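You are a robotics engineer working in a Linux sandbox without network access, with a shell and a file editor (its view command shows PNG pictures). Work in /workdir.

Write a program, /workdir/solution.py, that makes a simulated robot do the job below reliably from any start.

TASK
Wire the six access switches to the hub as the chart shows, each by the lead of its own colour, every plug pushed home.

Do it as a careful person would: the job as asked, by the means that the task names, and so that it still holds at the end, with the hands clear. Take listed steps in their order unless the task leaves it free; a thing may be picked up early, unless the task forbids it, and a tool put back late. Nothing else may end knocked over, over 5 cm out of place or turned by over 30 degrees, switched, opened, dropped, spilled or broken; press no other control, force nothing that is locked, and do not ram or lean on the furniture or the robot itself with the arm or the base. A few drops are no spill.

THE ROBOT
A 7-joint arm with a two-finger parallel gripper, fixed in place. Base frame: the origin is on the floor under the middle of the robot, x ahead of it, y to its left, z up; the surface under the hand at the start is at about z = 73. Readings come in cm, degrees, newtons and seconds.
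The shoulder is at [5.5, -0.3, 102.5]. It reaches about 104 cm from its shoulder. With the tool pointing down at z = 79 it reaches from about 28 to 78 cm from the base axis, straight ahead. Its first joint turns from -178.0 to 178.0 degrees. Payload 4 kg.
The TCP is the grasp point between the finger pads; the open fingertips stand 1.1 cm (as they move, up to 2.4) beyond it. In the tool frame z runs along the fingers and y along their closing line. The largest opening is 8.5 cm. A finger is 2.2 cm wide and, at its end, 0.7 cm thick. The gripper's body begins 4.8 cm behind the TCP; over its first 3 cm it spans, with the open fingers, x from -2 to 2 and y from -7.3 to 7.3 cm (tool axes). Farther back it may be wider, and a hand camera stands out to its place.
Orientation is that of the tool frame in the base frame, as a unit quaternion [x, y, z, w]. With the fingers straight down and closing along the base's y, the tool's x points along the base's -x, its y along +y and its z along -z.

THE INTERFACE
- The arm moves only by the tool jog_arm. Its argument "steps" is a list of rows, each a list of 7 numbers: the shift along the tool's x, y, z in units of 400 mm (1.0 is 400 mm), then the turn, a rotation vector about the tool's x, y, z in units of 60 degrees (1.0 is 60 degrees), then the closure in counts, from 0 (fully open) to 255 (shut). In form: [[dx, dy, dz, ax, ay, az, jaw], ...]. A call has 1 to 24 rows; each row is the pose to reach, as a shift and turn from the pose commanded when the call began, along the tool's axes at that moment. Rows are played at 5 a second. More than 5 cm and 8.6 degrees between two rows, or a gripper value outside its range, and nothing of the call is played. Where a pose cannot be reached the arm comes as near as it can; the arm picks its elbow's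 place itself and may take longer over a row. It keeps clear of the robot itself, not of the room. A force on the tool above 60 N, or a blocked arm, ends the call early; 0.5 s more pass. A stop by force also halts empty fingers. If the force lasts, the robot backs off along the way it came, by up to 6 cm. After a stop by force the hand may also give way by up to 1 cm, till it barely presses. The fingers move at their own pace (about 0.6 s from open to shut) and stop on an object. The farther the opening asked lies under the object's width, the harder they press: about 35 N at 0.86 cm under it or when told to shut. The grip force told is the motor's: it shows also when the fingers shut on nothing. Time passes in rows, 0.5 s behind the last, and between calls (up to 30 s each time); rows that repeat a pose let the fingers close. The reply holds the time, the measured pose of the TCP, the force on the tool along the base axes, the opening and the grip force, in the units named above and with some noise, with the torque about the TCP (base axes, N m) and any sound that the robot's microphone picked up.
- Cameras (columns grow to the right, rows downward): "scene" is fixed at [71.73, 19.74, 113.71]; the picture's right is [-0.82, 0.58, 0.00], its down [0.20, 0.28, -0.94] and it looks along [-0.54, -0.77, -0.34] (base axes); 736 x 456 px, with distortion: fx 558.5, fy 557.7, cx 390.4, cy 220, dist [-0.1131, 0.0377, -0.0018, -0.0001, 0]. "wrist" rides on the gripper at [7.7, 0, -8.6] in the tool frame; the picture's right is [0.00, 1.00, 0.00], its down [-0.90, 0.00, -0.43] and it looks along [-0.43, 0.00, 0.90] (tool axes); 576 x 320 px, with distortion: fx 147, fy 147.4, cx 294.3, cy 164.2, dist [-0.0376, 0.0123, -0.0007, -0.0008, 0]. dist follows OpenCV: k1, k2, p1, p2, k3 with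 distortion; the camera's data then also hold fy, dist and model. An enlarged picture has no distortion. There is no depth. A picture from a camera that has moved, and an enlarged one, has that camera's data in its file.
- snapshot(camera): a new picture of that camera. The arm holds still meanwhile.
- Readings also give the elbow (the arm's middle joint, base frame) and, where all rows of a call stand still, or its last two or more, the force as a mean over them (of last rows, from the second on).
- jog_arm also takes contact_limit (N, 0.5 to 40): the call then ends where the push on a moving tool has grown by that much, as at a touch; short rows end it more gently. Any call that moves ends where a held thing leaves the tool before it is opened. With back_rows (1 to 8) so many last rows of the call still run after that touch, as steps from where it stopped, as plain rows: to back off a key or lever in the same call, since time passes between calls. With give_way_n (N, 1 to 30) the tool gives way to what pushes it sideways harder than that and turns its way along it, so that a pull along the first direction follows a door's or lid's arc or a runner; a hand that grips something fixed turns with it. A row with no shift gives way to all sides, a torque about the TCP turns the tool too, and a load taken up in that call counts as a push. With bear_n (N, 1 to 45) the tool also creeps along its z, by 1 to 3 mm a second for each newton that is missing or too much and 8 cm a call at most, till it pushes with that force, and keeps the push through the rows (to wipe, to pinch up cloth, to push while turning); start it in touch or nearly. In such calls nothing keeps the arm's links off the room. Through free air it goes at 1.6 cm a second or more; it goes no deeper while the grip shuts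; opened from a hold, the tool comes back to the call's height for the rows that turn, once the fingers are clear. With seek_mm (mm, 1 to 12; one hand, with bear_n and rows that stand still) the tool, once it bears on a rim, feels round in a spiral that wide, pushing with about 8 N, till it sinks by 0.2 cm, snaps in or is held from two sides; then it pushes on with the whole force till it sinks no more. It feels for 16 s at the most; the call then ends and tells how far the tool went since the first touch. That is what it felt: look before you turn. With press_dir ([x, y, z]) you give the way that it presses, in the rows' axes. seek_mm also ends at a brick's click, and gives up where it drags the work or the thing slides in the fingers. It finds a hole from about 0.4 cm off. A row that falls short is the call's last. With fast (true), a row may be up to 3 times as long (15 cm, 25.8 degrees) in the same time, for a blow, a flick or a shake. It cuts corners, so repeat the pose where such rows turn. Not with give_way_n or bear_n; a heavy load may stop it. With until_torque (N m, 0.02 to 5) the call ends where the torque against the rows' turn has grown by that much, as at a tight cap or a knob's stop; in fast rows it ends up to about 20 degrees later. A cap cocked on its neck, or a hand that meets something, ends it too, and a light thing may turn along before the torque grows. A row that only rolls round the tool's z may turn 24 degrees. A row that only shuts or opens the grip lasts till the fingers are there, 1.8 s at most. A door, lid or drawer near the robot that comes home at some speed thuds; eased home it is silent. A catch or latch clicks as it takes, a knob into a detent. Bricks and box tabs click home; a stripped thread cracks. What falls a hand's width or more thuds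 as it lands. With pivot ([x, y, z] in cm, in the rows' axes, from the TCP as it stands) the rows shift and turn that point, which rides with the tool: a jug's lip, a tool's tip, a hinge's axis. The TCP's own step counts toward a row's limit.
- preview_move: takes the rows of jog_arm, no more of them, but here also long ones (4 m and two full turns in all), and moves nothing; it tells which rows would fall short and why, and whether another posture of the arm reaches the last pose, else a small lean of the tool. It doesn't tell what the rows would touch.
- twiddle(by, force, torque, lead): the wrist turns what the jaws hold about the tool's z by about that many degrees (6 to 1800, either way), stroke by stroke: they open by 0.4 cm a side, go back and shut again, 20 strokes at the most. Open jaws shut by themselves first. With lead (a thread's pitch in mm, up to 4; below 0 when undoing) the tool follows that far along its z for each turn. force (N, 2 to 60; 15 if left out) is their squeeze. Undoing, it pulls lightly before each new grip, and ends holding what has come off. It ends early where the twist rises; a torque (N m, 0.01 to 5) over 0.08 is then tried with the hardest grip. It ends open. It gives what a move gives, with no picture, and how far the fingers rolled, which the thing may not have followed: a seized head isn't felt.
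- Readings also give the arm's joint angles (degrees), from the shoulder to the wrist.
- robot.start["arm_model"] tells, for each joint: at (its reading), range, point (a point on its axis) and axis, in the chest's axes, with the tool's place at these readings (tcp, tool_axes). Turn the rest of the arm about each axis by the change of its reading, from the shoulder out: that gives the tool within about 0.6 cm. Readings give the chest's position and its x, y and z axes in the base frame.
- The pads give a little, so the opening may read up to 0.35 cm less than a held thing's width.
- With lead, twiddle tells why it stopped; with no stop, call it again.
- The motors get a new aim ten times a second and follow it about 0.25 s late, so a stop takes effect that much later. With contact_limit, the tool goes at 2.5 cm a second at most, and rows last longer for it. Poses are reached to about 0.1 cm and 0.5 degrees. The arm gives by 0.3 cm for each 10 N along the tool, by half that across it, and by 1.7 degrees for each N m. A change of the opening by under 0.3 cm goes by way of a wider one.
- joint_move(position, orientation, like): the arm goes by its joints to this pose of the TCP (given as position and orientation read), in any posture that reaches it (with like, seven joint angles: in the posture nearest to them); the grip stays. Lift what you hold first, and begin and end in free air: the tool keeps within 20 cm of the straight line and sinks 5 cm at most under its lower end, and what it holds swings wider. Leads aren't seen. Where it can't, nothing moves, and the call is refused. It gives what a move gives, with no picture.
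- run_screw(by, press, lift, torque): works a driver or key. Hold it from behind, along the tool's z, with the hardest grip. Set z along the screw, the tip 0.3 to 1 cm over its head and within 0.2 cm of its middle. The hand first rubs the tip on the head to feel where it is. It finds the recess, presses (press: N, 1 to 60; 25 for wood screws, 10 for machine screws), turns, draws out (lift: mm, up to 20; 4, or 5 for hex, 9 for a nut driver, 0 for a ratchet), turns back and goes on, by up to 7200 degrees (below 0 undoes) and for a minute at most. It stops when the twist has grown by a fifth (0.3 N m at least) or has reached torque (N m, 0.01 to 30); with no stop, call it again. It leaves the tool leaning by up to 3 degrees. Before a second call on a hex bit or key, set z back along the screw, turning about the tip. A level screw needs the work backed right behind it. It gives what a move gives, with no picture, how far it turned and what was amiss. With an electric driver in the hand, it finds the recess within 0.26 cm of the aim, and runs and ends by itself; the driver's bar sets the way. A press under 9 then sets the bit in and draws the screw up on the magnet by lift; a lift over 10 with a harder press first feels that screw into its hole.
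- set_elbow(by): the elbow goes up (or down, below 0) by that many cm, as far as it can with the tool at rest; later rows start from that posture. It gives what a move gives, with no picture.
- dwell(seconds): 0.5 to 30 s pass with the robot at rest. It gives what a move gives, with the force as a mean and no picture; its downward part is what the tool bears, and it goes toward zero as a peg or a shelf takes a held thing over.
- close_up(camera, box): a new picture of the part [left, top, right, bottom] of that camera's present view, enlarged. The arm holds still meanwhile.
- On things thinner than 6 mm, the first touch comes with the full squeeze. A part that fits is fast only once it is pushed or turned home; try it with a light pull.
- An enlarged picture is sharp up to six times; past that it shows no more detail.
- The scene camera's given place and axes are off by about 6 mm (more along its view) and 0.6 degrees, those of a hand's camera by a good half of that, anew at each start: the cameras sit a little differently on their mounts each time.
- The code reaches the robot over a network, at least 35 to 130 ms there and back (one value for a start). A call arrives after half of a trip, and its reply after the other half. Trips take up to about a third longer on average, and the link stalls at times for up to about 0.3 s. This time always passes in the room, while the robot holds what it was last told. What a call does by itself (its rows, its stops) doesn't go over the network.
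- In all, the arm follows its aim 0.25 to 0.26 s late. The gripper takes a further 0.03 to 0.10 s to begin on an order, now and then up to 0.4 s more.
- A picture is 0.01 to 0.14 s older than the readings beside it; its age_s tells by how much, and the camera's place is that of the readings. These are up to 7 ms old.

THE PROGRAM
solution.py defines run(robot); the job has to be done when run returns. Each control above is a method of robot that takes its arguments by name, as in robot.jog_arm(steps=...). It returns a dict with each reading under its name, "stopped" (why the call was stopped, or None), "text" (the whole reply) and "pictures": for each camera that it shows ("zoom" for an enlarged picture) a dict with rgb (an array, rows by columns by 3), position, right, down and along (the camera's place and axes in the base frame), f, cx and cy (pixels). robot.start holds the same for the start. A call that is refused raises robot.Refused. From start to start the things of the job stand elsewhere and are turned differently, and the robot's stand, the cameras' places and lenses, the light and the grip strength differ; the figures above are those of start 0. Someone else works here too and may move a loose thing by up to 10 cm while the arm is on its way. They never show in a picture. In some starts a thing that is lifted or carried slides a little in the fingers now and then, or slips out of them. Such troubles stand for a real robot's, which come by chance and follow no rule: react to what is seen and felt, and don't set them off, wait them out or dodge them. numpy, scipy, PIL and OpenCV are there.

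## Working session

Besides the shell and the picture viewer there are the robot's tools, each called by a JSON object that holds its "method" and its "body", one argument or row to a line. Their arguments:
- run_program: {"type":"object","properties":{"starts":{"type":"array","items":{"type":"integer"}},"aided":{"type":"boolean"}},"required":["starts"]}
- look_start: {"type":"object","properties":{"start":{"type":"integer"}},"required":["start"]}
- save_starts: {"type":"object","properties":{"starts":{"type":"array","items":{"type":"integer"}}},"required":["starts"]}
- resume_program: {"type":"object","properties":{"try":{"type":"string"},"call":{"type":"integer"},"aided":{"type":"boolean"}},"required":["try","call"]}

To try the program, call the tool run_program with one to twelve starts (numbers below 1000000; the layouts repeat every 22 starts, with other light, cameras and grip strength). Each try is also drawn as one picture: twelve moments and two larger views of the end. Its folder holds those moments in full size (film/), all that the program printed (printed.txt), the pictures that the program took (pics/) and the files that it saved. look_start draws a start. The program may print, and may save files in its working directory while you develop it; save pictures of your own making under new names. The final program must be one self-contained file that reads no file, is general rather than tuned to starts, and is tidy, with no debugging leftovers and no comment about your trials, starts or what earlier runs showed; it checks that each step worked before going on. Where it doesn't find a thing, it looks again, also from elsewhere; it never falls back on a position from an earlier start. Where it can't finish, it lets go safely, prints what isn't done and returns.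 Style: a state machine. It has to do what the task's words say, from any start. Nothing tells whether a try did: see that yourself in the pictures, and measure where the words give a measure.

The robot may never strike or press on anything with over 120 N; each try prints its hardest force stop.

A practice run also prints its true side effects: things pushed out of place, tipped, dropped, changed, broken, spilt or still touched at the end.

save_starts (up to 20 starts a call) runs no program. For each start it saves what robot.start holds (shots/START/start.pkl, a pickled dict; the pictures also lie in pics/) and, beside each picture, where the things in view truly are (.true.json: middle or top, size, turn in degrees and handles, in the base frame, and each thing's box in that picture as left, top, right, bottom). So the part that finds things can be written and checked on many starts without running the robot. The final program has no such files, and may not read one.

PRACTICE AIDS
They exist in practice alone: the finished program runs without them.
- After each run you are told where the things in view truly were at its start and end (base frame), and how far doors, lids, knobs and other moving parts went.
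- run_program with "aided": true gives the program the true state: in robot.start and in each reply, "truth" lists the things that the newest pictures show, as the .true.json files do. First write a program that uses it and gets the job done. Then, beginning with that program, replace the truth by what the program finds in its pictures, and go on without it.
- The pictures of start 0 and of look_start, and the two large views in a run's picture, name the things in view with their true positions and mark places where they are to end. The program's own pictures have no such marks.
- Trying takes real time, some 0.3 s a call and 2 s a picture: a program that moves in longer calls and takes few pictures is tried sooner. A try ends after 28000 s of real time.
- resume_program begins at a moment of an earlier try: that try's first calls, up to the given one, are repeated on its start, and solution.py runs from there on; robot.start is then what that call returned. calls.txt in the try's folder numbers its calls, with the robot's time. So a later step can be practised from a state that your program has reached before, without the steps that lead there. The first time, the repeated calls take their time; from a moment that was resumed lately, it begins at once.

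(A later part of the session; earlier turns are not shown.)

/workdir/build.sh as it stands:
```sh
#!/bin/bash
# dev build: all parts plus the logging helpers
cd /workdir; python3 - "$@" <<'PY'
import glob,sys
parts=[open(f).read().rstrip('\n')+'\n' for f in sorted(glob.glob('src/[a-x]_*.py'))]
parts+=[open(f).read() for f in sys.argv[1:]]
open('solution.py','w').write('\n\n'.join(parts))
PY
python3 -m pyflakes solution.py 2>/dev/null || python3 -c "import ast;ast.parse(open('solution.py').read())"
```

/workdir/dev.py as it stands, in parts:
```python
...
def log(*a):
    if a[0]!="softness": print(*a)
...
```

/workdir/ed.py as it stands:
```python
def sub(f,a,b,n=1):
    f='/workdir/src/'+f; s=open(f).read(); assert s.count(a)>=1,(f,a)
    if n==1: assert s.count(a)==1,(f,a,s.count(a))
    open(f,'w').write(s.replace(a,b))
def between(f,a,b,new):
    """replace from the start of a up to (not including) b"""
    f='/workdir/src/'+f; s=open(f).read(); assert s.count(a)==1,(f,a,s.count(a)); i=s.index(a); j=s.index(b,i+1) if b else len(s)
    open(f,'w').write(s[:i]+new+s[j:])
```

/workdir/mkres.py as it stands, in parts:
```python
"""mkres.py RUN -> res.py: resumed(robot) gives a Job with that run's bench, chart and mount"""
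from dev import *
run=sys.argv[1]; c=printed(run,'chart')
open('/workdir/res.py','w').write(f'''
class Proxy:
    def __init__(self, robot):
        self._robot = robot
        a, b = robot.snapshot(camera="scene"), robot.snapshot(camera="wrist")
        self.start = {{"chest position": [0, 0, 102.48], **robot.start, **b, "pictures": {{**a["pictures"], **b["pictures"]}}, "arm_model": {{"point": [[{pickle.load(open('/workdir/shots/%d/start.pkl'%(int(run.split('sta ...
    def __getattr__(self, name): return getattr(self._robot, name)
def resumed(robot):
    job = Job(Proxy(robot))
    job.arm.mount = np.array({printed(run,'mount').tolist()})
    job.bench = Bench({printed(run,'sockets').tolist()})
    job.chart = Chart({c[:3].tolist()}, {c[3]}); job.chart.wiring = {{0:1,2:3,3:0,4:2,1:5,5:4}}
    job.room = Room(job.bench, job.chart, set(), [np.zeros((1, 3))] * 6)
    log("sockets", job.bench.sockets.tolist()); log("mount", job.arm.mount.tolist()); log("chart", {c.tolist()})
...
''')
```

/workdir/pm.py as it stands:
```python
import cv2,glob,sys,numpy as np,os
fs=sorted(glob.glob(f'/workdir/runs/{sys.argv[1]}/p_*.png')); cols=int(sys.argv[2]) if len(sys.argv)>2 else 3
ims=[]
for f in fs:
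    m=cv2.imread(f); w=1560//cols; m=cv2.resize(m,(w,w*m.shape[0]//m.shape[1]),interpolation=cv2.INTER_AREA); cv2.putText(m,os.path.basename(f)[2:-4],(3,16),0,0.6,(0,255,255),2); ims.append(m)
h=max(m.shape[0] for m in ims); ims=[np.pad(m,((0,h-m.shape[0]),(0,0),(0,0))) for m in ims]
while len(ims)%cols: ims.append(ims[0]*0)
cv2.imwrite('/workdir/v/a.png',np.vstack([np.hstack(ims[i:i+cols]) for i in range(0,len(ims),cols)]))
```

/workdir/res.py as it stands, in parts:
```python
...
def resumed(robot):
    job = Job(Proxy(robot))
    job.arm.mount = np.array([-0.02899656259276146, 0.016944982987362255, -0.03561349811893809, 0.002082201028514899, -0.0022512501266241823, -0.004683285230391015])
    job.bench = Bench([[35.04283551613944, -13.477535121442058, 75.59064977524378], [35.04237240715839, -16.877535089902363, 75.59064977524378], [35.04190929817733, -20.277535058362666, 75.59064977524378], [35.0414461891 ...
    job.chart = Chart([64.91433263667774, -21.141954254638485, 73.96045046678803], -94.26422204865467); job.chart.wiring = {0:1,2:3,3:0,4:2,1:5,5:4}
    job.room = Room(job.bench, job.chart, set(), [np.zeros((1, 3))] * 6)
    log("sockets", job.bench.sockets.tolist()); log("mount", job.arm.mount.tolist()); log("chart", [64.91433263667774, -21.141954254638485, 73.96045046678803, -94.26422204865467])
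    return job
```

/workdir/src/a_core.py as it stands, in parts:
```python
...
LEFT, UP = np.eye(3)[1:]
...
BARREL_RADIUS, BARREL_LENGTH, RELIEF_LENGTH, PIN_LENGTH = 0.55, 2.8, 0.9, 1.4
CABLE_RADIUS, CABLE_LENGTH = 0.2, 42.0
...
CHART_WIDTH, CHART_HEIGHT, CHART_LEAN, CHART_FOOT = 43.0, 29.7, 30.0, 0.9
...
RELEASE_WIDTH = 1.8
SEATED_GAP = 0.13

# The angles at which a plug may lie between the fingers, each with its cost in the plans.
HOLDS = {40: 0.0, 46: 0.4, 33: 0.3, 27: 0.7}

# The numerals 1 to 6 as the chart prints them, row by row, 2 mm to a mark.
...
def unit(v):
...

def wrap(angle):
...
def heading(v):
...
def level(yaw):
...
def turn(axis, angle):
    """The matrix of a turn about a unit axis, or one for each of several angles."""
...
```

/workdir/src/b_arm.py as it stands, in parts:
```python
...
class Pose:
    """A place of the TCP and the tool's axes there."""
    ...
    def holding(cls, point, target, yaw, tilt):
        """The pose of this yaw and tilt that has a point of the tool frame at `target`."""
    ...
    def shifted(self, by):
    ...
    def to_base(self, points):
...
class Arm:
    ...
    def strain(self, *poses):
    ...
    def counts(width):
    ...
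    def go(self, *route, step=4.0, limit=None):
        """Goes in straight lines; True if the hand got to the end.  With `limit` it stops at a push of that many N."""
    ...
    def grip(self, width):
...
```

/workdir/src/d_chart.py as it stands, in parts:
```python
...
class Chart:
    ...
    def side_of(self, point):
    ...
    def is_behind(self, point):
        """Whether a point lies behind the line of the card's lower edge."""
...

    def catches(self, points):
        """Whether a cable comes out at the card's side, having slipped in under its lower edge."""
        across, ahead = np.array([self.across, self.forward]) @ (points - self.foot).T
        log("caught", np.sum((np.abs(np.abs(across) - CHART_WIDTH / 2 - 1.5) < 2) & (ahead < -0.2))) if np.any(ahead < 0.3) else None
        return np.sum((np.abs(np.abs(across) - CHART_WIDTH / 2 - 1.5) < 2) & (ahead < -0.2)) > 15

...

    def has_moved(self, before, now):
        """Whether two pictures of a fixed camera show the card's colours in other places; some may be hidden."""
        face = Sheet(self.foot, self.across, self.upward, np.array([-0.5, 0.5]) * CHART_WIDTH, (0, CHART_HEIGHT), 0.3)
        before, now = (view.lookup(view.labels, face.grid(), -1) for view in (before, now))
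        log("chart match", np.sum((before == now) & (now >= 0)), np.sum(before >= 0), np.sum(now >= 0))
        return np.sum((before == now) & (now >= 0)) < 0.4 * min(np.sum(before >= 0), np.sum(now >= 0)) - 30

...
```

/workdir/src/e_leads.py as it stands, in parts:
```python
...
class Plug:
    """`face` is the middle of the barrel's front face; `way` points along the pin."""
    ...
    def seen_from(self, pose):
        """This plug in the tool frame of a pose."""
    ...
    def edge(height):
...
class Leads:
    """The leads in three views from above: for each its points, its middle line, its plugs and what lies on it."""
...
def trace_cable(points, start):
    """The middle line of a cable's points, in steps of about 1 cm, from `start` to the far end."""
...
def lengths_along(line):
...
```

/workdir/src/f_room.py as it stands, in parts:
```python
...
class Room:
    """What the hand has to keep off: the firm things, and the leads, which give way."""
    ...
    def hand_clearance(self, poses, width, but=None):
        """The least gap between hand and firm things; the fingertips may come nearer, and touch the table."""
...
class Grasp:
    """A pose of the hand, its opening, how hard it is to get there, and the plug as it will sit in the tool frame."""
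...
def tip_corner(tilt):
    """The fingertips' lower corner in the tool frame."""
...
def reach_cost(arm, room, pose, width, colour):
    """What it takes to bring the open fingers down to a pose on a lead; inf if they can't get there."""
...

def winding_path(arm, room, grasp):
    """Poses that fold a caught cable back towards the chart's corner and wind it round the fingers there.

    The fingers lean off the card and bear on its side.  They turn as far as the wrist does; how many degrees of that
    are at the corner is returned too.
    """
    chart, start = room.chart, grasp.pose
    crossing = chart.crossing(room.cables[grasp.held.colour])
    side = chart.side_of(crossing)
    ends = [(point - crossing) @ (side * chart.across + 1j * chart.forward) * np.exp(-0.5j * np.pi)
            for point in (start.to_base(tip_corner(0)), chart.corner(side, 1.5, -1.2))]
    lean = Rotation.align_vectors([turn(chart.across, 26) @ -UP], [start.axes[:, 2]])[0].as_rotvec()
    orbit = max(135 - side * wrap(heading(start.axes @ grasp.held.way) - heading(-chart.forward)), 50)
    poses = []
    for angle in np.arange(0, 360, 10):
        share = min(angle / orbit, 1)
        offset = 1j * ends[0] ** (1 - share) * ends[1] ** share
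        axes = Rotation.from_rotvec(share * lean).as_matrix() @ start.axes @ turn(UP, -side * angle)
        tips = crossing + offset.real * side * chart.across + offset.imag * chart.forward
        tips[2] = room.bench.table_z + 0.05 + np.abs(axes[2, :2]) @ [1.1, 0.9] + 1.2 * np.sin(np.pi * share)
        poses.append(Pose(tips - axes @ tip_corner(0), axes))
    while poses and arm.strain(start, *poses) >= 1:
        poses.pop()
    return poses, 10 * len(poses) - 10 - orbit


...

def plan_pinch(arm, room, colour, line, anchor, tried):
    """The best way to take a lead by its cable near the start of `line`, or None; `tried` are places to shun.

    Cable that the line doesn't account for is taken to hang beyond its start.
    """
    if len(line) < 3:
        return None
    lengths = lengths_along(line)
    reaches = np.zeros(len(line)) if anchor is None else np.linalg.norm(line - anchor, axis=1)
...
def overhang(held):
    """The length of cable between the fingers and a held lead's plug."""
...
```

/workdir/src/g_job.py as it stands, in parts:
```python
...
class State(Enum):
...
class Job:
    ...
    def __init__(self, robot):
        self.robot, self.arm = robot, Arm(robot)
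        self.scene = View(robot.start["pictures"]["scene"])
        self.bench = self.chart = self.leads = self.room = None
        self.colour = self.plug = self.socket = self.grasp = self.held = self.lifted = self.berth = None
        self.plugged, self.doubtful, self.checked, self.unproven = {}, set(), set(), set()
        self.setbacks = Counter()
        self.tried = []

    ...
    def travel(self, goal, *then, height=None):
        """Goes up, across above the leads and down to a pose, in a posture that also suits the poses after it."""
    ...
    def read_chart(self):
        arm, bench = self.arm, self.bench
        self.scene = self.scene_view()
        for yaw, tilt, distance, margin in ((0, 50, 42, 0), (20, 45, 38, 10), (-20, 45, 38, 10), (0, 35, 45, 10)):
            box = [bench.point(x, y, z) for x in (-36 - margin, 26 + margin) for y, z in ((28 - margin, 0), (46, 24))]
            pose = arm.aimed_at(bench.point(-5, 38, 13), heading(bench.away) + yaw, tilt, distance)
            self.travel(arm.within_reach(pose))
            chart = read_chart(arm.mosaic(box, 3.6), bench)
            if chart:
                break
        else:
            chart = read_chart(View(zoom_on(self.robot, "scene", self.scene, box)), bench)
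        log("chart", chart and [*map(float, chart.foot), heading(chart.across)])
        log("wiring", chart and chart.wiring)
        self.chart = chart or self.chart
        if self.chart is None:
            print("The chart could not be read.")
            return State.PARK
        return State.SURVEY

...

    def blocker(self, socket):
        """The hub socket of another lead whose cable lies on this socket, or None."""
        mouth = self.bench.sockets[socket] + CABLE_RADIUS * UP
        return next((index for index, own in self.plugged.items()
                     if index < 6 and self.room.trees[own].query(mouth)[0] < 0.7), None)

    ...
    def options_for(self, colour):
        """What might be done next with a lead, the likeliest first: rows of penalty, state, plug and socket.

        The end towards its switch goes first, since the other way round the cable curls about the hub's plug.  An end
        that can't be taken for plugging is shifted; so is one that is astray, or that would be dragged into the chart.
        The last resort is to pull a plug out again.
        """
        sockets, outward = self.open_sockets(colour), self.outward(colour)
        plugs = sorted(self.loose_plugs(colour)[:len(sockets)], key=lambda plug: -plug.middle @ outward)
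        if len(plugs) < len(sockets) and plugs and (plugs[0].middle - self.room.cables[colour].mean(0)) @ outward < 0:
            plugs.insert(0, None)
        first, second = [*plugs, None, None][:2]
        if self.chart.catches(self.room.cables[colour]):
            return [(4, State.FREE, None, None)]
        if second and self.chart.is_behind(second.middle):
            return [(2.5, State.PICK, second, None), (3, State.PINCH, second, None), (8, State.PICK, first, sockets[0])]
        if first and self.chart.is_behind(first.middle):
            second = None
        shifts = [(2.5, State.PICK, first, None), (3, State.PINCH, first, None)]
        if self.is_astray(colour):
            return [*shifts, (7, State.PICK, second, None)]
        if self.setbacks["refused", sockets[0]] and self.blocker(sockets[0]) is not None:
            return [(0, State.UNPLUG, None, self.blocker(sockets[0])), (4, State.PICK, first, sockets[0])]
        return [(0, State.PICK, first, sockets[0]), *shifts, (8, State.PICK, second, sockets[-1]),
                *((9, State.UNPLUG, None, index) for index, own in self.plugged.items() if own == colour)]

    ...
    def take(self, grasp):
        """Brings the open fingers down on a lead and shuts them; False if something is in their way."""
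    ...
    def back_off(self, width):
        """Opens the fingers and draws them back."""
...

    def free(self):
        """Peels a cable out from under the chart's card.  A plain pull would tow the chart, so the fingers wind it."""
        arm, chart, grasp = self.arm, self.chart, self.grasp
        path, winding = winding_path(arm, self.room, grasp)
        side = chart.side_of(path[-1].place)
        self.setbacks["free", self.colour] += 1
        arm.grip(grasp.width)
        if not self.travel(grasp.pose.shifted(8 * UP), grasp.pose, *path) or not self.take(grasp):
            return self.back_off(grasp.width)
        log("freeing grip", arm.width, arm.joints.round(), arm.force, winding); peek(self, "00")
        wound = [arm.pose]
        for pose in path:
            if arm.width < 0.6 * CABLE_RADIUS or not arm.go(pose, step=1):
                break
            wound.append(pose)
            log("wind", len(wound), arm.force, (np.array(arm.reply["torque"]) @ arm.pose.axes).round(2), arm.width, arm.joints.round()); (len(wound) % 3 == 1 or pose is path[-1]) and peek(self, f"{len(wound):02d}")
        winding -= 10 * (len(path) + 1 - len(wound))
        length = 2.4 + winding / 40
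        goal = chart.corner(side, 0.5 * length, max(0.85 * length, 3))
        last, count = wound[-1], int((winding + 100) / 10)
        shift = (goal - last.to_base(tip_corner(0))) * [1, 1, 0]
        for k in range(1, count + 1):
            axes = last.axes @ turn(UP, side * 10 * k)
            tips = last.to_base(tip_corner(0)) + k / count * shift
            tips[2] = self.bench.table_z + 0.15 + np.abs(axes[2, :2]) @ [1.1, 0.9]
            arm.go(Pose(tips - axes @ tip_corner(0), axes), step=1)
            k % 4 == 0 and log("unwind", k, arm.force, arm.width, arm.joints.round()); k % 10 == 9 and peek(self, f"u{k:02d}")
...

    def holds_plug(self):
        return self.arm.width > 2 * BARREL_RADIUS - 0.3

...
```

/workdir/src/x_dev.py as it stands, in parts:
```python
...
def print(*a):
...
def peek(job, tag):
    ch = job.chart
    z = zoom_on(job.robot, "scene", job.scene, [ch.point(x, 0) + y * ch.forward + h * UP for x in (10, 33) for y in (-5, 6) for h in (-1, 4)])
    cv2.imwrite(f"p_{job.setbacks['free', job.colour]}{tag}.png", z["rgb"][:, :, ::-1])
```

View /workdir/v/a.png

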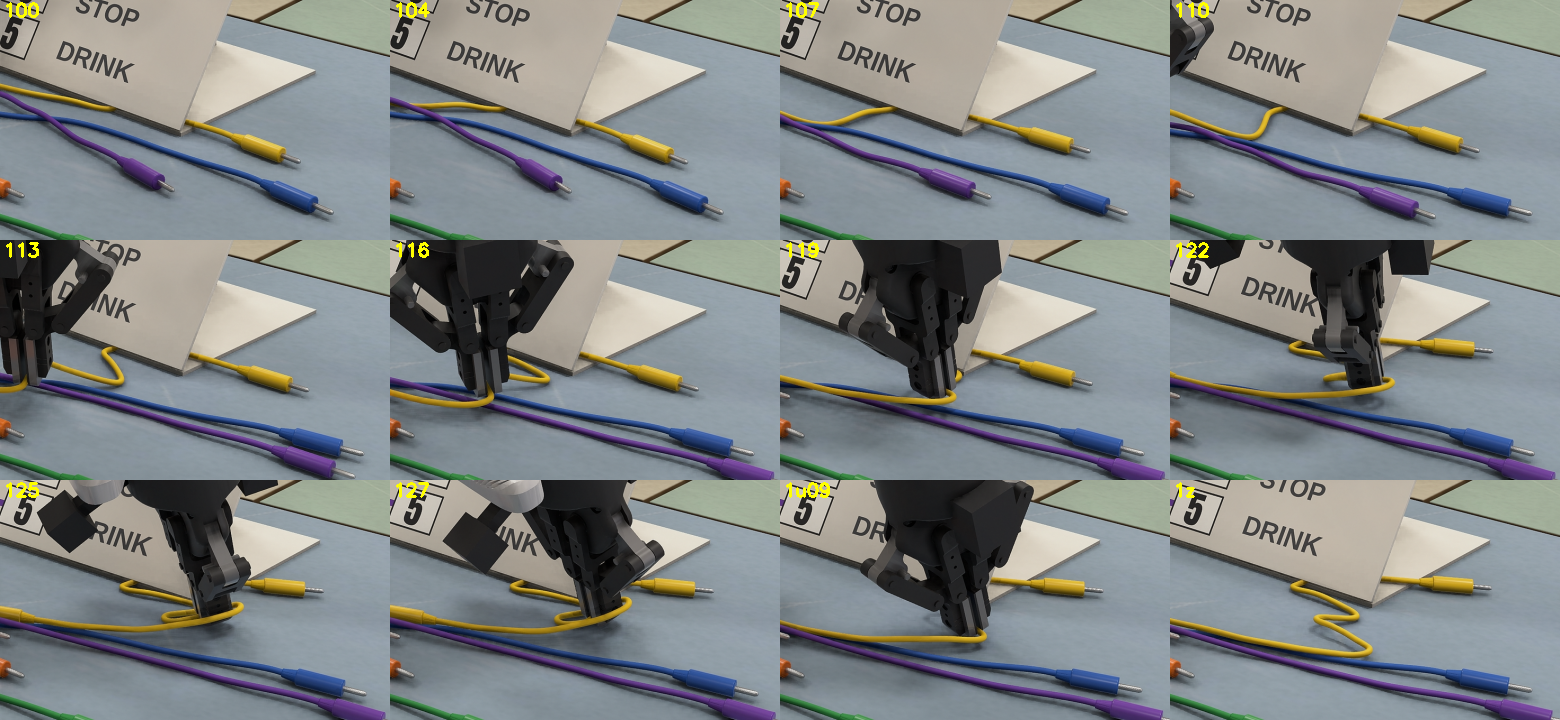

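```bash
cd /workdir && cat > e.py <<'EOF'
from ed import *
between('f_room.py','def winding_path(','def plan_pinch(','''def winding_stroke(arm, room, grasp, home):
    """Poses that fold a caught cable towards the chart's corner and wind it round the fingers there, and the cm gained.

    The cable stays straight, as its slack would push the chart.  The fingers lean off the card, bear on its side, take
    it back to where the chart `home` stood, and turn as far as the wrist does; then they unwind.  Where the wrist
    doesn't turn enough for any gain, they only fold the cable.  Places are complex here: outward, forward.
    """
    chart, start = room.chart, grasp.pose
    crossing = chart.crossing(room.cables[grasp.held.colour])
    side = chart.side_of(crossing)
    first, bearing, last = (np.array([start.to_base(tip_corner(0)), chart.corner(side), home.corner(side)]) - crossing) \\
        @ (side * chart.across + 1j * chart.forward) + [0, BEARING, BEARING]
    stretched = max(overhang(grasp.held) - np.angle(first) / 2.5, bearing.real) + 1.5j
    lean = Rotation.align_vectors([turn(chart.across, 26) @ -UP], [start.axes[:, 2]])[0].as_rotvec()
    folded = max(85 - side * wrap(heading(start.axes @ grasp.held.way) - heading(-chart.forward)), 30)
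    taut = folded + max((stretched - bearing).real / WINDING_RATE, 50)

    def pose_at(angle, place, share=1.0):
        axes = Rotation.from_rotvec(share * lean).as_matrix() @ start.axes @ turn(UP, -side * angle)
        tips = crossing + place.real * side * chart.across + place.imag * chart.forward
        tips[2] = room.bench.table_z + 0.05 + np.abs(axes[2, :2]) @ [1.1, 0.9] + np.sin(np.pi * share)
        return Pose(tips - axes @ tip_corner(0), axes)

    fold = [pose_at(share * folded, first * (stretched / first) ** share, share)
            for share in np.linspace(0, 1, int(folded / 10) + 1)]
    wind = [pose_at(angle, np.interp(angle, (folded, taut, taut + 70), (stretched, bearing, last)))
            for angle in np.arange(folded + 10, 360, 10)]
    poses = fold + wind
    while poses and arm.strain(start, *poses) >= 1:
        poses.pop()
    wound = 10 * (len(poses) - len(fold))
    gain = WINDING_RATE * (folded + wound - taut)
    if gain < 1:
        return poses[:len(fold) - 2], min(gain, 0)
    clear = last - BEARING + (BEARING.real + WINDING_RATE * wound) * np.exp(0.7j)
    return poses + [pose_at(folded + wound - share * (wound + 30), last + share * (clear - last))
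                    for share in np.linspace(0, 1, wound // 10 + 4)[1:]], gain


def plan_freeing(arm, room, colour):
    """The best way to pinch a caught cable in front of the chart for winding it out, or None."""
    chart, points, best = room.chart, room.cables[colour], None
    crossing = chart.crossing(points)
    line = trace_cable(points[~chart.is_behind(points)], crossing)
    lengths = lengths_along(np.vstack([crossing * [1, 1, 0], line * [1, 1, 0]]))[1:]
    slacks = lengths - np.linalg.norm(chart.corner(chart.side_of(crossing)) - crossing) - BEARING.real - 1
    for index in np.flatnonzero((slacks[1:-1] > -0.5) & (slacks[1:-1] < 8)) + 1:
        point, way = line[index], unit(line[index - 1] - line[index + 1])
        corner = np.r_[point[:2], max(point[2] - 1.2, room.bench.table_z)]
        for skew, tilt, width, flip in product((0, 25, -25, 45, -45), (0, 12, 24, -12, -24), (2.2, 1.3), (0, 180)):
            cost = abs(slacks[index]) / 4 + abs(skew) / 45 + abs(tilt) / 20 + 0.5 * (2.2 - width)
            if best and cost > best.cost - 0.1:
                continue
            pose = Pose.holding(tip_corner(5 * tilt), corner, heading(way) + skew + flip, tilt)
            grasp = Grasp(pose, width + abs(skew) / 30, cost, held_cable(colour, pose, heading(way) + skew, lengths[index]))
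            grasp.cost += reach_cost(arm, room, pose, grasp.width, colour)
            if grasp.cost < (best.cost if best else np.inf):
                poses, gain = winding_stroke(arm, room, grasp, chart)
                grasp.cost += 0.7 * (4.5 - np.clip(gain, 0, 4.5))
                log("  freeing", round(slacks[index], 1), skew, tilt, width, flip, round(grasp.cost, 2), round(gain, 1), len(poses))
                if len(poses) > 5 and (best is None or grasp.cost < best.cost):
                    best = grasp
    return best


def held_cable(colour, pose, yaw, length):
    """In the tool frame, a plug at the end of a cable that leaves the fingertips level, in this direction."""
    face = pose.to_base(tip_corner(0)) + 0.2 * UP + (length + RELIEF_LENGTH + BARREL_LENGTH) * level(yaw)
    return Plug(colour, face, level(yaw)).seen_from(pose)


''')
sub('a_core.py','SEATED_GAP = 0.13\n','''SEATED_GAP = 0.13

# Winding a cable round the shut fingers: the cm taken up for each degree, and their place from the chart's corner.
WINDING_RATE, BEARING = 0.021, 1.5 - 1.2j
''')
between('d_chart.py','    def catches(self','    def has_moved(self','''    def corner(self, side):
        return self.point(side * CHART_WIDTH / 2, 0)

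    def touches(self, points):
        """Which of these points lie at the card's lower edge."""
        across, ahead = np.array([self.across, self.forward]) @ (points - self.foot).T
        return (np.abs(across) < CHART_WIDTH / 2 + 0.3) & (np.abs(ahead) < 0.5)

    def catches(self, points):
        """Whether a cable slips in under the card's lower edge and comes out at its side."""
        across, ahead = np.array([self.across, self.forward]) @ (points - self.foot).T
        log("caught", self.touches(points).sum(), np.sum((np.abs(np.abs(across) - CHART_WIDTH / 2 - 1.5) < 2) & (ahead < -0.2))) if np.any(ahead < 0.5) else None
        return self.touches(points).sum() > 3 and np.sum((np.abs(np.abs(across) - CHART_WIDTH / 2 - 1.5) < 2) & (ahead < -0.2)) > 15

    def crossing(self, points):
        """The place on the card's lower edge where a caught cable goes in."""
        across, ahead = np.array([self.across, self.forward]) @ (points[self.touches(points)] - self.foot).T
        return self.point(np.median(across[np.abs(ahead).argsort()[:10]]), 0)

''')
between('g_job.py','    def free(self):','    def holds_plug(self):','''    def free(self):
        """Peels a cable out from under the chart's card.  A plain pull would tow the chart, so the fingers wind it."""
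        arm, grasp = self.arm, self.grasp
        self.chart_home = self.chart_home or self.chart
        poses, gain = winding_stroke(arm, self.room, grasp, self.chart_home)
        self.setbacks["free", self.colour] += 1
        arm.grip(grasp.width)
        if not self.travel(grasp.pose.shifted(8 * UP), grasp.pose, *poses) or not self.take(grasp):
            return self.back_off(grasp.width)
        log("freeing grip", arm.width, arm.joints.round(), arm.force, gain); peek(self, "00")
        for count, pose in enumerate(poses):
            if arm.width < 0.6 * CABLE_RADIUS or not arm.go(pose, step=1):
                break
            count % 2 == 0 and log("wind", count, arm.force, (np.array(arm.reply["torque"]) @ arm.pose.axes).round(2), arm.width, arm.joints.round()); (count % 5 == 4 or pose is poses[-1]) and peek(self, f"{count:02d}")
        self.back_off(grasp.width)
        peek(self, "z")
        return State.READ_CHART

''')
sub('g_job.py','''        if self.chart.catches(self.room.cables[colour]):
            return [(4, State.FREE, None, None)]
''','''        if self.is_caught(colour):
            return [(15, State.FREE, None, None)]
''')
sub('g_job.py','''    def blocker(self''','''    def is_caught(self, colour):
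        """Whether a lead is held under the chart's card; once it has been, a mere touch of the card counts."""
        points = self.room.cables[colour]
        return self.chart.catches(points) or self.setbacks["free", colour] > 0 and self.chart.touches(points).sum() > 3

    def blocker(self''')
sub('g_job.py','self.bench = self.chart = self.leads = self.room = None','self.bench = self.chart = self.chart_home = self.leads = self.room = None')
EOF
python3 e.py && cat > t38.py <<'EOF'
from dev import *
import sys
for spec in sys.argv[1:]:
    run,n=spec.split(':'); arm,b,ch,vs,home=state(run,int(n))
    L=Leads(vs,b,ch); room=Room(b,ch,set(home),L.points)
    loc=lambda p:np.r_[(p-ch.foot)@np.array([ch.across,ch.forward]).T,p[2]-b.table_z].round(1)
    t=time.time(); print(spec,sorted(home),ch.catches(L.points[2]),loc(ch.crossing(L.points[2]))); g=plan_freeing(arm,room,2); print(time.time()-t)
    if g:
        path,w=winding_stroke(arm,room,g,ch); print(loc(g.pose.to_base(tip_corner(0))),g.width,g.cost,w,overhang(g.held))
        for p in path[::3]+path[-1:]: print('   ',loc(p.to_base(tip_corner(0))),round(p.tilt),round((heading(p.axes@g.held.way)-heading(ch.across))%360),round(room.hand_clearance([p],0.4),2))
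EOF
python3 t38.py 023_start24:8 024_start18:1 031_start24:2 | grep -v "  freeing"; cat > e7.py <<'EOF'


def run(robot):
    job = resumed(robot)
    job.rank = lambda colour: 0 if colour == 2 else 50
    choose = job.choose
    def limited():
        state = choose()
        return state if state is State.FREE else State.DONE
    job.choose = limited
    job.run(State.SURVEY)
EOF
```

```text
caught 63 183
023_start24:8 [2, 4, 10, 11] True [19.1  0.   1. ]
4.848878383636475
[11.1  2.7  0.4] 2.2 6.074904099071354 -3.256258279605217 9.510675480103602
    [11.1  2.7  0.5] 24 10 0.57
    [13.3  6.2  1.1] 21 41 1.53
    [17.   8.2  1.5] 20 71 1.94
    [21.1  8.2  1.5] 20 102 2.02
    [24.8  6.3  1.2] 22 131 1.77
    [26.6  4.1  0.9] 24 151 1.44
caught 57 255
024_start18:1 [] True [14.4  0.   1. ]
4.254009246826172
[1.6 3.  0. ] 1.3 5.009971200203993 -2.078583417390418 13.302149730005091
    [1.6 3.  0. ] 0 4 0.44
    [4.7 8.6 0.7] 5 34 1.36
    [ 9.9 12.   1.2] 9 64 1.78
    [16.1 12.5  1.3] 14 95 1.87
    [21.8 10.1  1.3] 18 126 1.8
    [25.5  5.4  0.9] 23 157 1.43
    [25.5  5.4  0.9] 23 157 1.43
caught 0 0
031_start24:2 [] False [nan nan nan]
0.019952774047851562
numpy/_core/fromnumeric.py:3860: RuntimeWarning: Mean of empty slice.
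  return _methods._mean(a, axis=axis, dtype=dtype,
numpy/_core/_methods.py:144: RuntimeWarning: invalid value encountered in scalar divide
  ret = ret.dtype.type(ret / rcount)
```

```bash
cd /workdir && ./build.sh res.py e7.py
```

```text
(no output)
```

{"method": "resume_program", "body": {
  "try": "024_start18",
  "call": 80
}}

```text
start 18: the program ran to its end; ended at 449 s after 391 calls; force stops 0; side effects: none; picture: runs/034_start18/film.png
truly, at the start (base frame, cm): red lead middle [51.0, -10.1, 73.3]; red plug middle [51.9, 13.2, 73.5], turned 161.0 degrees; red plug middle [50.4, -33.4, 73.5], turned 132.0 degrees; yellow lead middle [62.6, -24.9, 73.4]; yellow plug middle [60.6, -1.7, 73.5], turned 6.0 degrees; yellow plug middle [65.0, -47.8, 73.6], turned 178.0 degrees; green lead middle [43.1, -24.2, 73.3]; green plug middle [41.8, -0.9, 73.5], turned 16.0 degrees; green plug middle [44.4, -47.5, 73.5], turned 165.0 degrees; blue lead middle [57.0, -29.8, 73.3]; blue plug middle [52.4, -7.2, 73.5], turned 135.0 degrees; blue plug middle [59.4, -52.5, 73.5], turned -9.0 degrees; orange lead middle [47.5, -14.5, 73.3]; orange plug middle [47.8, 8.9, 73.5], turned 38.0 degrees; orange plug middle [47.2, -37.8, 73.5], turned 173.0 degrees; purple lead middle [58.5, -21.4, 73.4]
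truly, at the end (base frame, cm): red lead middle [48.3, -10.5, 73.3]; red plug middle [51.1, 11.8, 73.6], turned -22.0 degrees; red plug middle [50.4, -33.5, 73.6], turned 163.0 degrees; yellow lead middle [60.2, -47.5, 73.8]; yellow plug middle [46.3, -46.0, 73.6], turned 53.0 degrees; yellow plug middle [72.4, -40.8, 73.6], turned -86.0 degrees; green lead middle [43.1, -24.2, 73.3]; green plug middle [41.7, -0.9, 73.6], turned 5.0 degrees; green plug middle [44.3, -47.5, 73.5], turned -176.0 degrees; blue lead middle [52.9, -30.9, 73.3]; blue plug middle [47.7, -8.3, 73.6], turned -159.0 degrees; blue plug middle [54.1, -54.1, 73.6], turned -6.0 degrees; orange lead middle [46.6, -14.5, 73.3]; orange plug middle [47.6, 8.6, 73.6], turned -12.0 degrees; orange plug middle [47.2, -37.8, 73.5], turned 172.0 degrees; purple lead middle [52.1, -24.6, 73.4]
```

```bash
cd /workdir && grep -v "  freeing\|  rank\|wiring" runs/034_start18/log.txt | cut -c1-150 | tail -n +4; python3 pm.py 034_start18 5
```

```text
chart [64.91433263667774, -21.141954254638485, 73.96045046678803, -94.26422204865467]
STATE SURVEY t=84.2 real=3
chart match 877 884 880
survey 1
STATE CHOOSE t=93.6 real=19
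caught 64 273
  move yellow 15 FREE None (1.3, 5.19, 14.1)
chosen FREE yellow [-0.1 26.7  2.4] to None cost 5.19 tilt 0
STATE FREE t=93.6 real=23
down [-0.11  0.09  0.04] w 1.37 1.3 [1.3 0.9 0.2] False
freeing grip 0.3 [-27.  57. -10.  71.  11.  52. -77.] [ 0.19 -0.2   1.86] -2.9426487466032993
wind 0 [-1.   0.   2.1] [-0.05 -0.01  0.  ] 0.3 [-27.  57. -10.  71.  11.  53. -77.]
wind 2 [0.  0.6 0.3] [-0.01 -0.03 -0.01] 0.3 [-34.  52. -16.  84.  16.  43. -58.]
wind 4 [0.1 0.4 0.2] [-0.    0.    0.03] 0.3 [-44.  50. -22.  92.  24.  38. -39.]
wind 6 [0.1 0.4 0. ] [-0.01 -0.01 -0.  ] 0.3 [-54.  50. -28.  95.  30.  34. -19.]
wind 8 [-0.2  0.7 -0.2] [0.02 0.02 0.  ] 0.3 [-64.  53. -36.  94.  38.  35.   1.]
wind 10 [-0.6  0.  -0.4] [-0.02 -0.01 -0.04] 0.3 [-70.  58. -43.  89.  43.  37.  24.]
wind 12 [ 0.7 -0.2  0.7] [-0.01  0.   -0.  ] 0.3 [-74.  63. -49.  83.  48.  40.  46.]
wind 14 [0.1 0.1 1.2] [-0.01 -0.01  0.03] 0.3 [-74.  69. -54.  74.  51.  44.  68.]
STATE READ_CHART t=146.1 real=128
chart [60.43759545253324, -28.336944072576216, 74.06418072849955, -92.8359784419539]
STATE SURVEY t=171.4 real=160
chart match 988 999 993
survey 2
STATE CHOOSE t=184.1 real=176
caught 20 0
  move yellow 15 FREE None (2.2, 2.3, 8.6)
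caught 48 134
chosen FREE yellow [28.9 19.1  2.4] to None cost 2.3 tilt 0
STATE FREE t=184.1 real=180
down [0.06 0.04 0.02] w 2.18 2.2 [-0.6  0.3  0.8] False
freeing grip 0.24 [ -58.   80.  -59.   34. -121.  -82. -107.] [-0.03  0.09  0.04] 3.6337093702276437
wind 0 [0.1 0.1 0.2] [ 0.    0.   -0.01] 0.24 [ -59.   80.  -60.   34. -121.  -82. -106.]
wind 2 [-0.2  0.2 -0.7] [0.02 0.02 0.02] 0.24 [ -72.   79.  -68.   52. -120.  -64.  -84.]
wind 4 [0.3 0.  0.7] [0.01 0.03 0.  ] 0.24 [ -77.   82.  -72.   58. -116.  -55.  -63.]
wind 6 [-1.1 -0.3  1.7] [ 0.03  0.   -0.01] 0.24 [ -76.   84.  -75.   58. -112.  -57.  -44.]
wind 8 [-1.2  0.8  7.7] [-0.05 -0.02  0.01] 0.24 [ -76.   84.  -77.   57. -111.  -58.  -25.]
wind 10 [-2.4  0.6 15.3] [-0.12 -0.05 -0.  ] 0.24 [ -75.   85.  -79.   57. -109.  -58.   -6.]
wind 12 [-4.9 -6.1 30. ] [ 0.17 -0.02 -0.04] 0.24 [ -74.   85.  -79.   58. -106.  -58.   10.]
wind 14 [-18.4  -1.6  31.8] [-0.2   0.48 -0.  ] 0.19 [ -73.   86.  -81.   61. -103.  -59.   27.]
wind 16 [ -6.4 -11.3  22.5] [ 0.13  0.28 -0.1 ] 0.19 [ -72.   86.  -81.   63. -101.  -58.   42.]
wind 18 [ -7.3 -10.1  17.6] [ 0.06  0.34 -0.11] 0.19 [-71.  86. -82.  65. -98. -59.  59.]
wind 20 [-8.9  1.8 18.1] [-0.15  0.14  0.09] 0.19 [-71.  87. -83.  65. -98. -59.  79.]
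wind 22 [ 1.1  6.3 12.9] [-0.06 -0.43  0.42] 0.19 [-71.  88. -84.  64. -98. -60. 101.]
wind 24 [ 2.6 -0.2  7.5] [ 0.07 -0.3   0.46] 0.19 [-71.  87. -84.  65. -96. -60. 118.]
wind 26 [-1.4  0.   3.1] [ 0.03 -0.11  0.12] 0.19 [-71.  88. -85.  65. -96. -61. 139.]
wind 28 [ 0.5 -0.5  1.7] [ 0.09 -0.09  0.16] 0.19 [-71.  88. -86.  65. -94. -61. 158.]
wind 30 [0.3 0.6 0.7] [-0.    0.02  0.05] 0.19 [-72.  88. -85.  65. -96. -61. 139.]
wind 32 [ 0.2 -0.5  0.3] [-0.03 -0.02  0.01] 0.19 [-72.  87. -85.  66. -96. -60. 119.]
wind 34 [ 0.4 -0.8  0.9] [-0.01 -0.01 -0.  ] 0.19 [-72.  87. -84.  65. -98. -60. 101.]
wind 36 [ 0.  -0.9  0.2] [ 0.02  0.01 -0.01] 0.19 [-73.  86. -83.  66. -98. -59.  80.]
wind 38 [ 0.3  1.  -0.2] [ 0.02 -0.04 -0.02] 0.19 [ -74.   86.  -81.   67. -100.  -58.   60.]
wind 40 [ 0.3 -0.8 -0.1] [ 0.01 -0.01 -0.04] 0.19 [ -74.   86.  -81.   67. -101.  -58.   41.]
wind 42 [ 1.2  0.4 -0.1] [ 0.03  0.02 -0.02] 0.24 [ -75.   85.  -80.   67. -102.  -56.   22.]
wind 44 [ 0.1  0.5 -0.2] [-0.01  0.   -0.02] 0.24 [ -75.   84.  -79.   67. -103.  -56.    3.]
wind 46 [-0.1 -0.2  0.3] [ 0.01  0.01 -0.01] 0.24 [ -75.   83.  -76.   68. -105.  -55.  -17.]
wind 48 [ 0.1 -1.  -0.1] [-0.   -0.01 -0.04] 0.24 [ -76.   82.  -75.   68. -106.  -54.  -37.]
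wind 50 [ 0.1 -0.2  0.5] [ 0.    0.02 -0.05] 0.24 [ -76.   81.  -73.   69. -109.  -52.  -56.]
wind 52 [-0.1  0.6  0.8] [-0.06  0.02  0.  ] 0.24 [ -76.   80.  -70.   69. -112.  -50.  -74.]
wind 54 [-0.3  0.5 -0.2] [ 0.   -0.02  0.  ] 0.24 [ -77.   79.  -69.   68. -114.  -50.  -93.]
wind 56 [ 0.4  0.5 -0.7] [-0.01  0.01  0.  ] 0.24 [ -76.   77.  -66.   69. -118.  -48. -111.]
STATE READ_CHART t=282.5 real=443
POSTURE [-53.  -0. -12. 122. -64.  34.  88.] [-40.  -1.  -0. 122. -63.  34.  88.]
chart [53.03577718692986, -24.465027194717358, 74.46946300491295, -71.2178205090519]
STATE SURVEY t=313.9 real=495
chart match 994 1010 998
survey 3
STATE CHOOSE t=326.9 real=519
caught 32 0
  move yellow 15 FREE None (2.2, 2.9, 4.4)
caught 82 23
caught 0 8
caught 620 0
caught 186 386
chosen FREE yellow [26.3 24.9  2.6] to None cost 2.9 tilt 12
STATE FREE t=326.9 real=522
down [-0.01  0.01  0.01] w 2.24 2.2 [0.2 0.8 2.2] False
freeing grip 0.23 [-54.  77. -56.  46.  68.  72. -68.] [-1.06 -0.4   2.65] 2.5619607507125
wind 0 [-0.2 -0.6  3.3] [ 0.   -0.04 -0.02] 0.23 [-54.  77. -56.  46.  68.  72. -68.]
wind 2 [-1.1  0.1 -0.5] [ 0.01 -0.    0.03] 0.23 [-68.  80. -70.  52.  61.  66. -37.]
wind 4 [0.2 0.3 0.1] [-0.03  0.02  0.04] 0.23 [-73.  85. -78.  51.  60.  65. -10.]
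wind 6 [-0.3 -0.6  0. ] [-0.01 -0.01 -0.01] 0.23 [-73.  86. -79.  52.  62.  64.   8.]
wind 8 [-0.6 -0.2 -0.2] [-0.04  0.01  0.02] 0.23 [-72.  87. -82.  52.  65.  66.  26.]
wind 10 [-0.2  0.1 -0.6] [ 0.03 -0.02  0.06] 0.23 [-72.  88. -84.  52.  67.  67.  45.]
wind 12 [ 0.6 -1.2 -0.5] [0.01 0.02 0.03] 0.23 [-71.  88. -85.  53.  69.  66.  63.]
wind 14 [-0.4 -0.6  0.6] [0.02 0.02 0.  ] 0.23 [-69.  89. -87.  52.  71.  68.  83.]
wind 16 [-0.2 -1.   0. ] [-0.01  0.01  0.01] 0.23 [-68.  90. -89.  51.  73.  68. 102.]
wind 18 [-0.1 -0.1  0.2] [-0.02 -0.01  0.04] 0.23 [-68.  90. -89.  51.  74.  68. 121.]
wind 20 [ 0.  -0.7  0.7] [-0.01  0.02  0.07] 0.23 [-68.  91. -92.  51.  76.  70. 141.]
wind 22 [-0.8  0.4  0.5] [ 0.01 -0.05  0.02] 0.23 [-67.  91. -92.  50.  76.  70. 161.]
wind 24 [-0.6 -0.6 -0.6] [ 0.06 -0.01 -0.  ] 0.23 [-68.  91. -91.  50.  75.  70. 142.]
wind 26 [-0.2 -0.8 -0.2] [ 0.03 -0.02 -0.01] 0.23 [-68.  90. -90.  50.  74.  69. 122.]
wind 28 [-0.6  0.7  0.4] [0.02 0.   0.02] 0.23 [-69.  90. -89.  51.  73.  69. 102.]
wind 30 [ 0.2 -0.4  0.1] [-0.04  0.03 -0.04] 0.23 [-69.  89. -87.  50.  70.  68.  84.]
wind 32 [-0.6  0.2  0.4] [-0.02  0.02 -0.03] 0.23 [-70.  88. -86.  50.  69.  68.  65.]
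wind 34 [0.4 0.2 1.2] [ 0.01 -0.01 -0.02] 0.23 [-70.  88. -84.  50.  68.  67.  45.]
wind 36 [0.3 0.2 1. ] [-0.02 -0.03 -0.  ] 0.23 [-70.  87. -82.  49.  64.  66.  28.]
wind 38 [-0.2 -0.2  0.5] [ 0.01  0.01 -0.01] 0.23 [-70.  86. -80.  49.  63.  66.   8.]
wind 40 [ 0.4 -0.5  0.3] [-0.02  0.01 -0.03] 0.23 [-70.  85. -77.  49.  59.  65. -11.]
wind 42 [-0.6 -0.4 -0.3] [ 0.06 -0.    0.02] 0.23 [-71.  85. -76.  49.  58.  64. -30.]
wind 44 [-0.5  0.1  0.4] [ 0.02 -0.04 -0.04] 0.23 [-70.  84. -74.  48.  56.  64. -49.]
STATE READ_CHART t=408.2 real=730
chart [53.30963639717661, -24.578372497064134, 74.44088960171906, -70.74615232770607]
STATE SURVEY t=435.2 real=769
chart match 998 1014 1008
survey 4
STATE CHOOSE t=448.3 real=790
caught 18 57
  move yellow 15 FREE None None
caught 71 27
  move red 15 FREE None None
caught 0 8
  move orange 2.5 PICK (array([-30.4,  12.5,   0.5]), 166, 0) (2.3, 0.41, -2.3)
  move green 0.0 PICK (array([-20.9,   6.7,   0.5]), -177, 0) (2.5, 0.34, -2.3)
caught 618 0
caught 179 435
chosen PICK green [-19.1   6.8   2.4] to 9 cost 0.34 tilt 50
```

View /workdir/v/a.png

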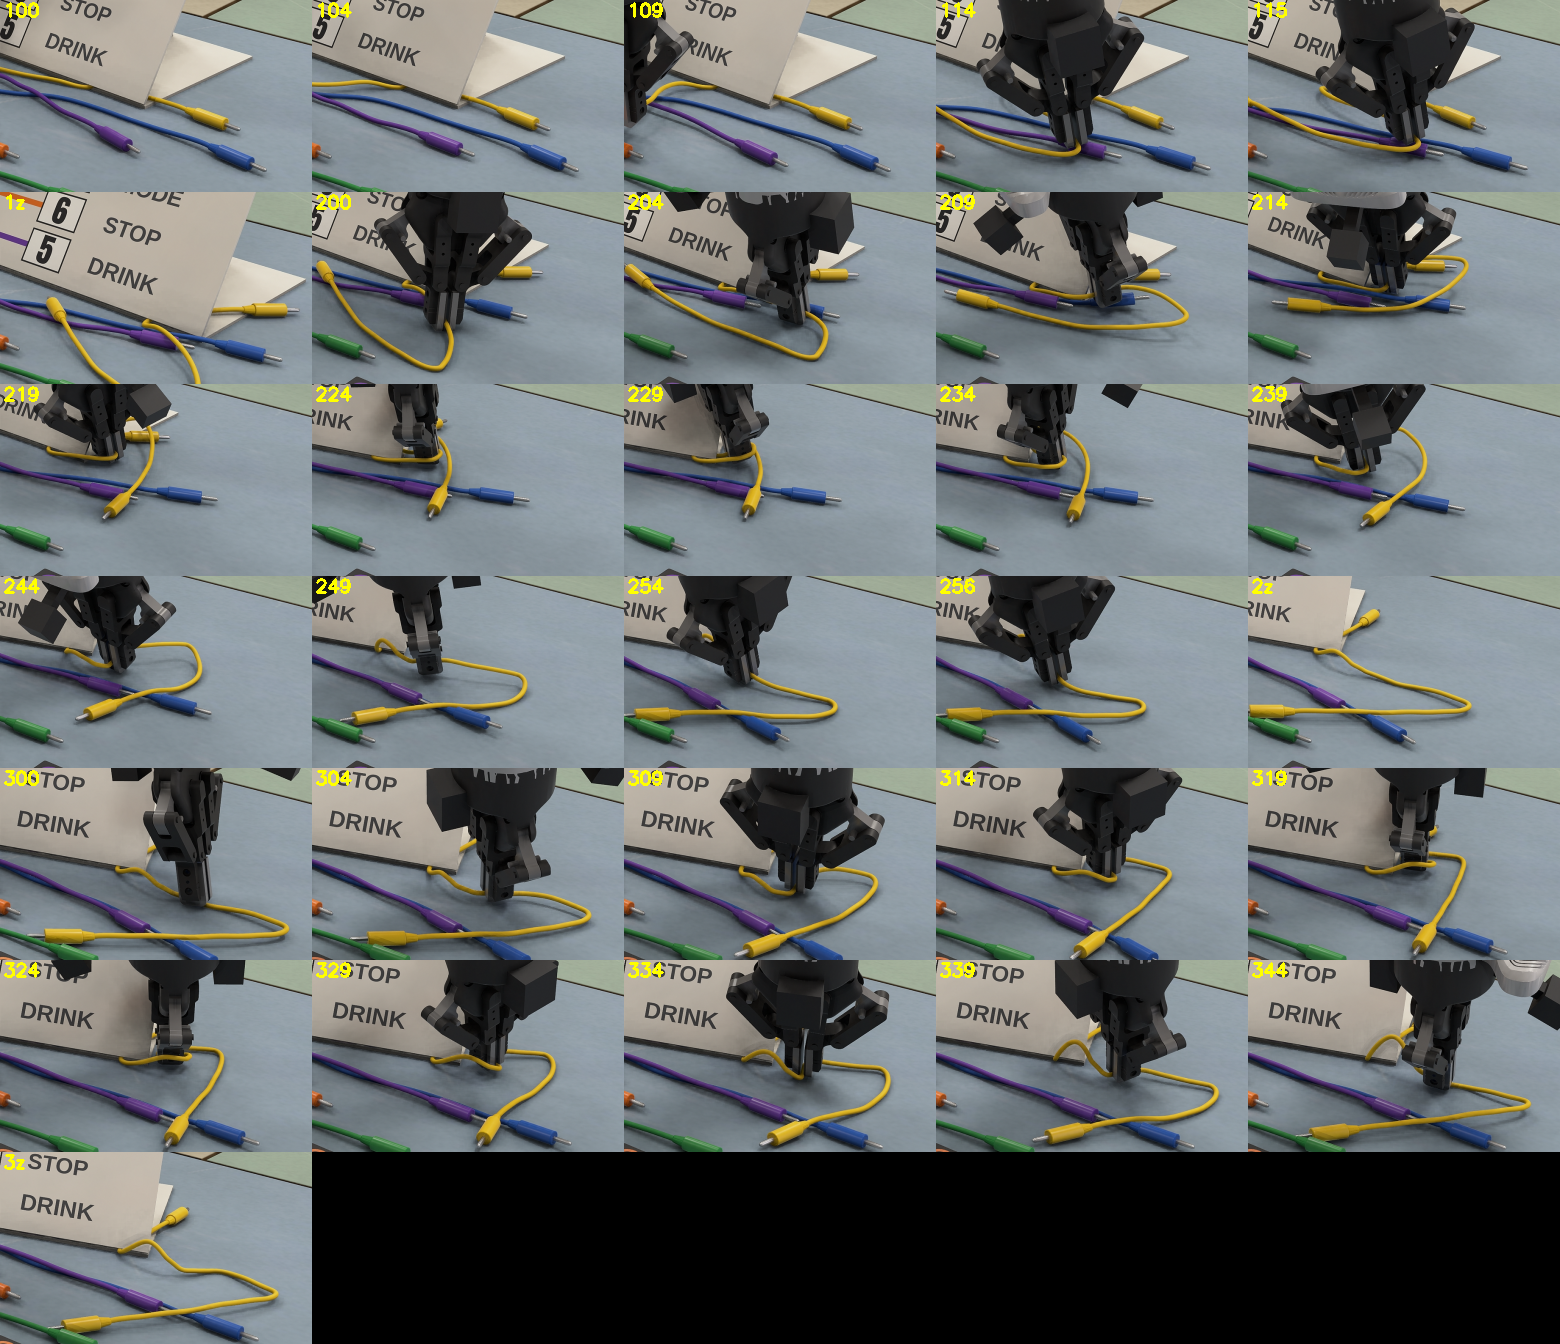

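```bash
cd /workdir && cat > e.py <<'EOF'
from ed import *
sub('f_room.py','''    stretched = max(''','''    last = bearing + (last - bearing) / max(abs(last - bearing) / 2, 1)
    stretched = max(''')
sub('f_room.py','''    lengths = lengths_along(np.vstack([crossing * [1, 1, 0], line * [1, 1, 0]]))[1:]''','''    lengths = lengths_along(np.vstack([crossing - CABLE_RADIUS * UP, line]))[1:]''')
sub('g_job.py','''        self.chart_home = self.chart_home or self.chart
        poses''','''        poses''')
sub('g_job.py','''        self.chart = chart or self.chart
''','''        self.chart, self.chart_home = chart or self.chart, self.chart_home or chart
''')
sub('g_job.py','''            if arm.width < 0.6 * CABLE_RADIUS or not arm.go(pose, step=1):
                break
''','''            if arm.width < 0.6 * CABLE_RADIUS or np.linalg.norm(arm.force) > 20 or not arm.go(pose, step=1):
                break
''')
sub('g_job.py','''        self.back_off(grasp.width)
        peek(self, "z")''','''        self.back_off(4.0)
        peek(self, "z")''')
sub('x_dev.py','ch = job.chart\n','ch = job.chart_home\n')
EOF
python3 e.py && sed -i 's/    job.room = Room(job.bench, job.chart, set()/    job.chart_home = job.chart\n    job.room = Room(job.bench, job.chart, set()/' mkres.py && python3 mkres.py 023_start128 && ./build.sh res.py e7.py && grep -n "chart" runs/023_start128/log.txt | head -40 | cut -c1-150; sed -n 670,676p runs/023_start128/calls.txt | cut -c1-200
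```

```text
15:chart [64.8972617487077, -20.9679226966827, 73.97369113149239, -94.38570174762931]
18:chart match 906 913 916
44:chart match 908 913 917
65:chart match 909 913 917
91:chart match 910 913 919
117:chart match 822 913 833
143:chart match 909 913 924
167:chart match 911 913 919
186:chart match 908 913 920
210:chart match 906 913 912
233:chart match 910 913 921
257:chart match 907 913 916
279:chart match 905 913 913
302:chart match 908 913 918
318:chart match 31 913 1062
320:chart [54.057693650235926, -22.328958549915615, 74.04444024366336, -109.09548194018686]
323:chart match 916 925 922
339:chart match 62 925 1058
341:PRINT The chart could not be read.
670 852.3 s jog_arm
671 852.4 s close_up
672 852.5 s close_up
673 859.7 s jog_arm
674 859.7 s snapshot
675 861.6 s joint_move
676 863.5 s joint_move
```

{"method": "resume_program", "body": {
  "try": "023_start128",
  "call": 673
}}

```text
start 128: the program ran to its end; ended at 1443 s after 525 calls; force stops 0; side effects: none; picture: runs/035_start128/film.png
truly, at the start (base frame, cm): red lead middle [51.0, -10.1, 73.3]; red plug middle [51.9, 13.2, 73.5], turned 161.0 degrees; red plug middle [50.4, -33.4, 73.5], turned 132.0 degrees; yellow lead middle [62.6, -24.9, 73.4]; yellow plug middle [60.6, -1.7, 73.5], turned 6.0 degrees; yellow plug middle [65.0, -47.8, 73.6], turned 178.0 degrees; green lead middle [43.1, -24.2, 73.3]; green plug middle [41.8, -0.9, 73.5], turned 16.0 degrees; green plug middle [44.4, -47.5, 73.5], turned 165.0 degrees; blue lead middle [57.0, -29.8, 73.3]; blue plug middle [52.4, -7.2, 73.5], turned 135.0 degrees; blue plug middle [59.4, -52.5, 73.5], turned -9.0 degrees; orange lead middle [47.5, -14.5, 73.3]; orange plug middle [47.8, 8.9, 73.5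], turned 38.0 degrees; orange plug middle [47.2, -37.8, 73.5], turned 173.0 degrees; purple lead middle [58.5, -21.4, 73.4]
truly, at the end (base frame, cm): red lead middle [38.1, -7.1, 77.8]; red plug middle [37.5, 9.0, 76.2], turned -176.0 degrees; red plug middle [35.0, -16.9, 76.8], turned 47.0 degrees; yellow lead middle [55.0, -40.3, 73.9]; yellow plug middle [45.1, -28.8, 73.6], turned 34.0 degrees; yellow plug middle [53.3, -34.5, 73.6], turned -126.0 degrees; green lead middle [32.8, -13.6, 78.9]; green plug middle [37.5, -6.0, 76.2], turned 159.0 degrees; green plug middle [34.6, -10.1, 73.6], turned -137.0 degrees; blue lead middle [35.7, -26.3, 80.3]; blue plug middle [35.0, -20.3, 76.8], turned 136.0 degrees; blue plug middle [37.5, -38.0, 76.2], turned 6.0 degrees; orange lead middle [30.8, -37.1, 86.0]; orange plug middle [35.0, -30.5, 76.8], turned 120.0 degrees; orange plug middle [37.5, -45.5, 76.2], turned 31.0 degrees; purple lead middle [32.9, -39.1, 86.1]
yellow lead: something is in the fingers' way
yellow lead: something is in the fingers' way
```

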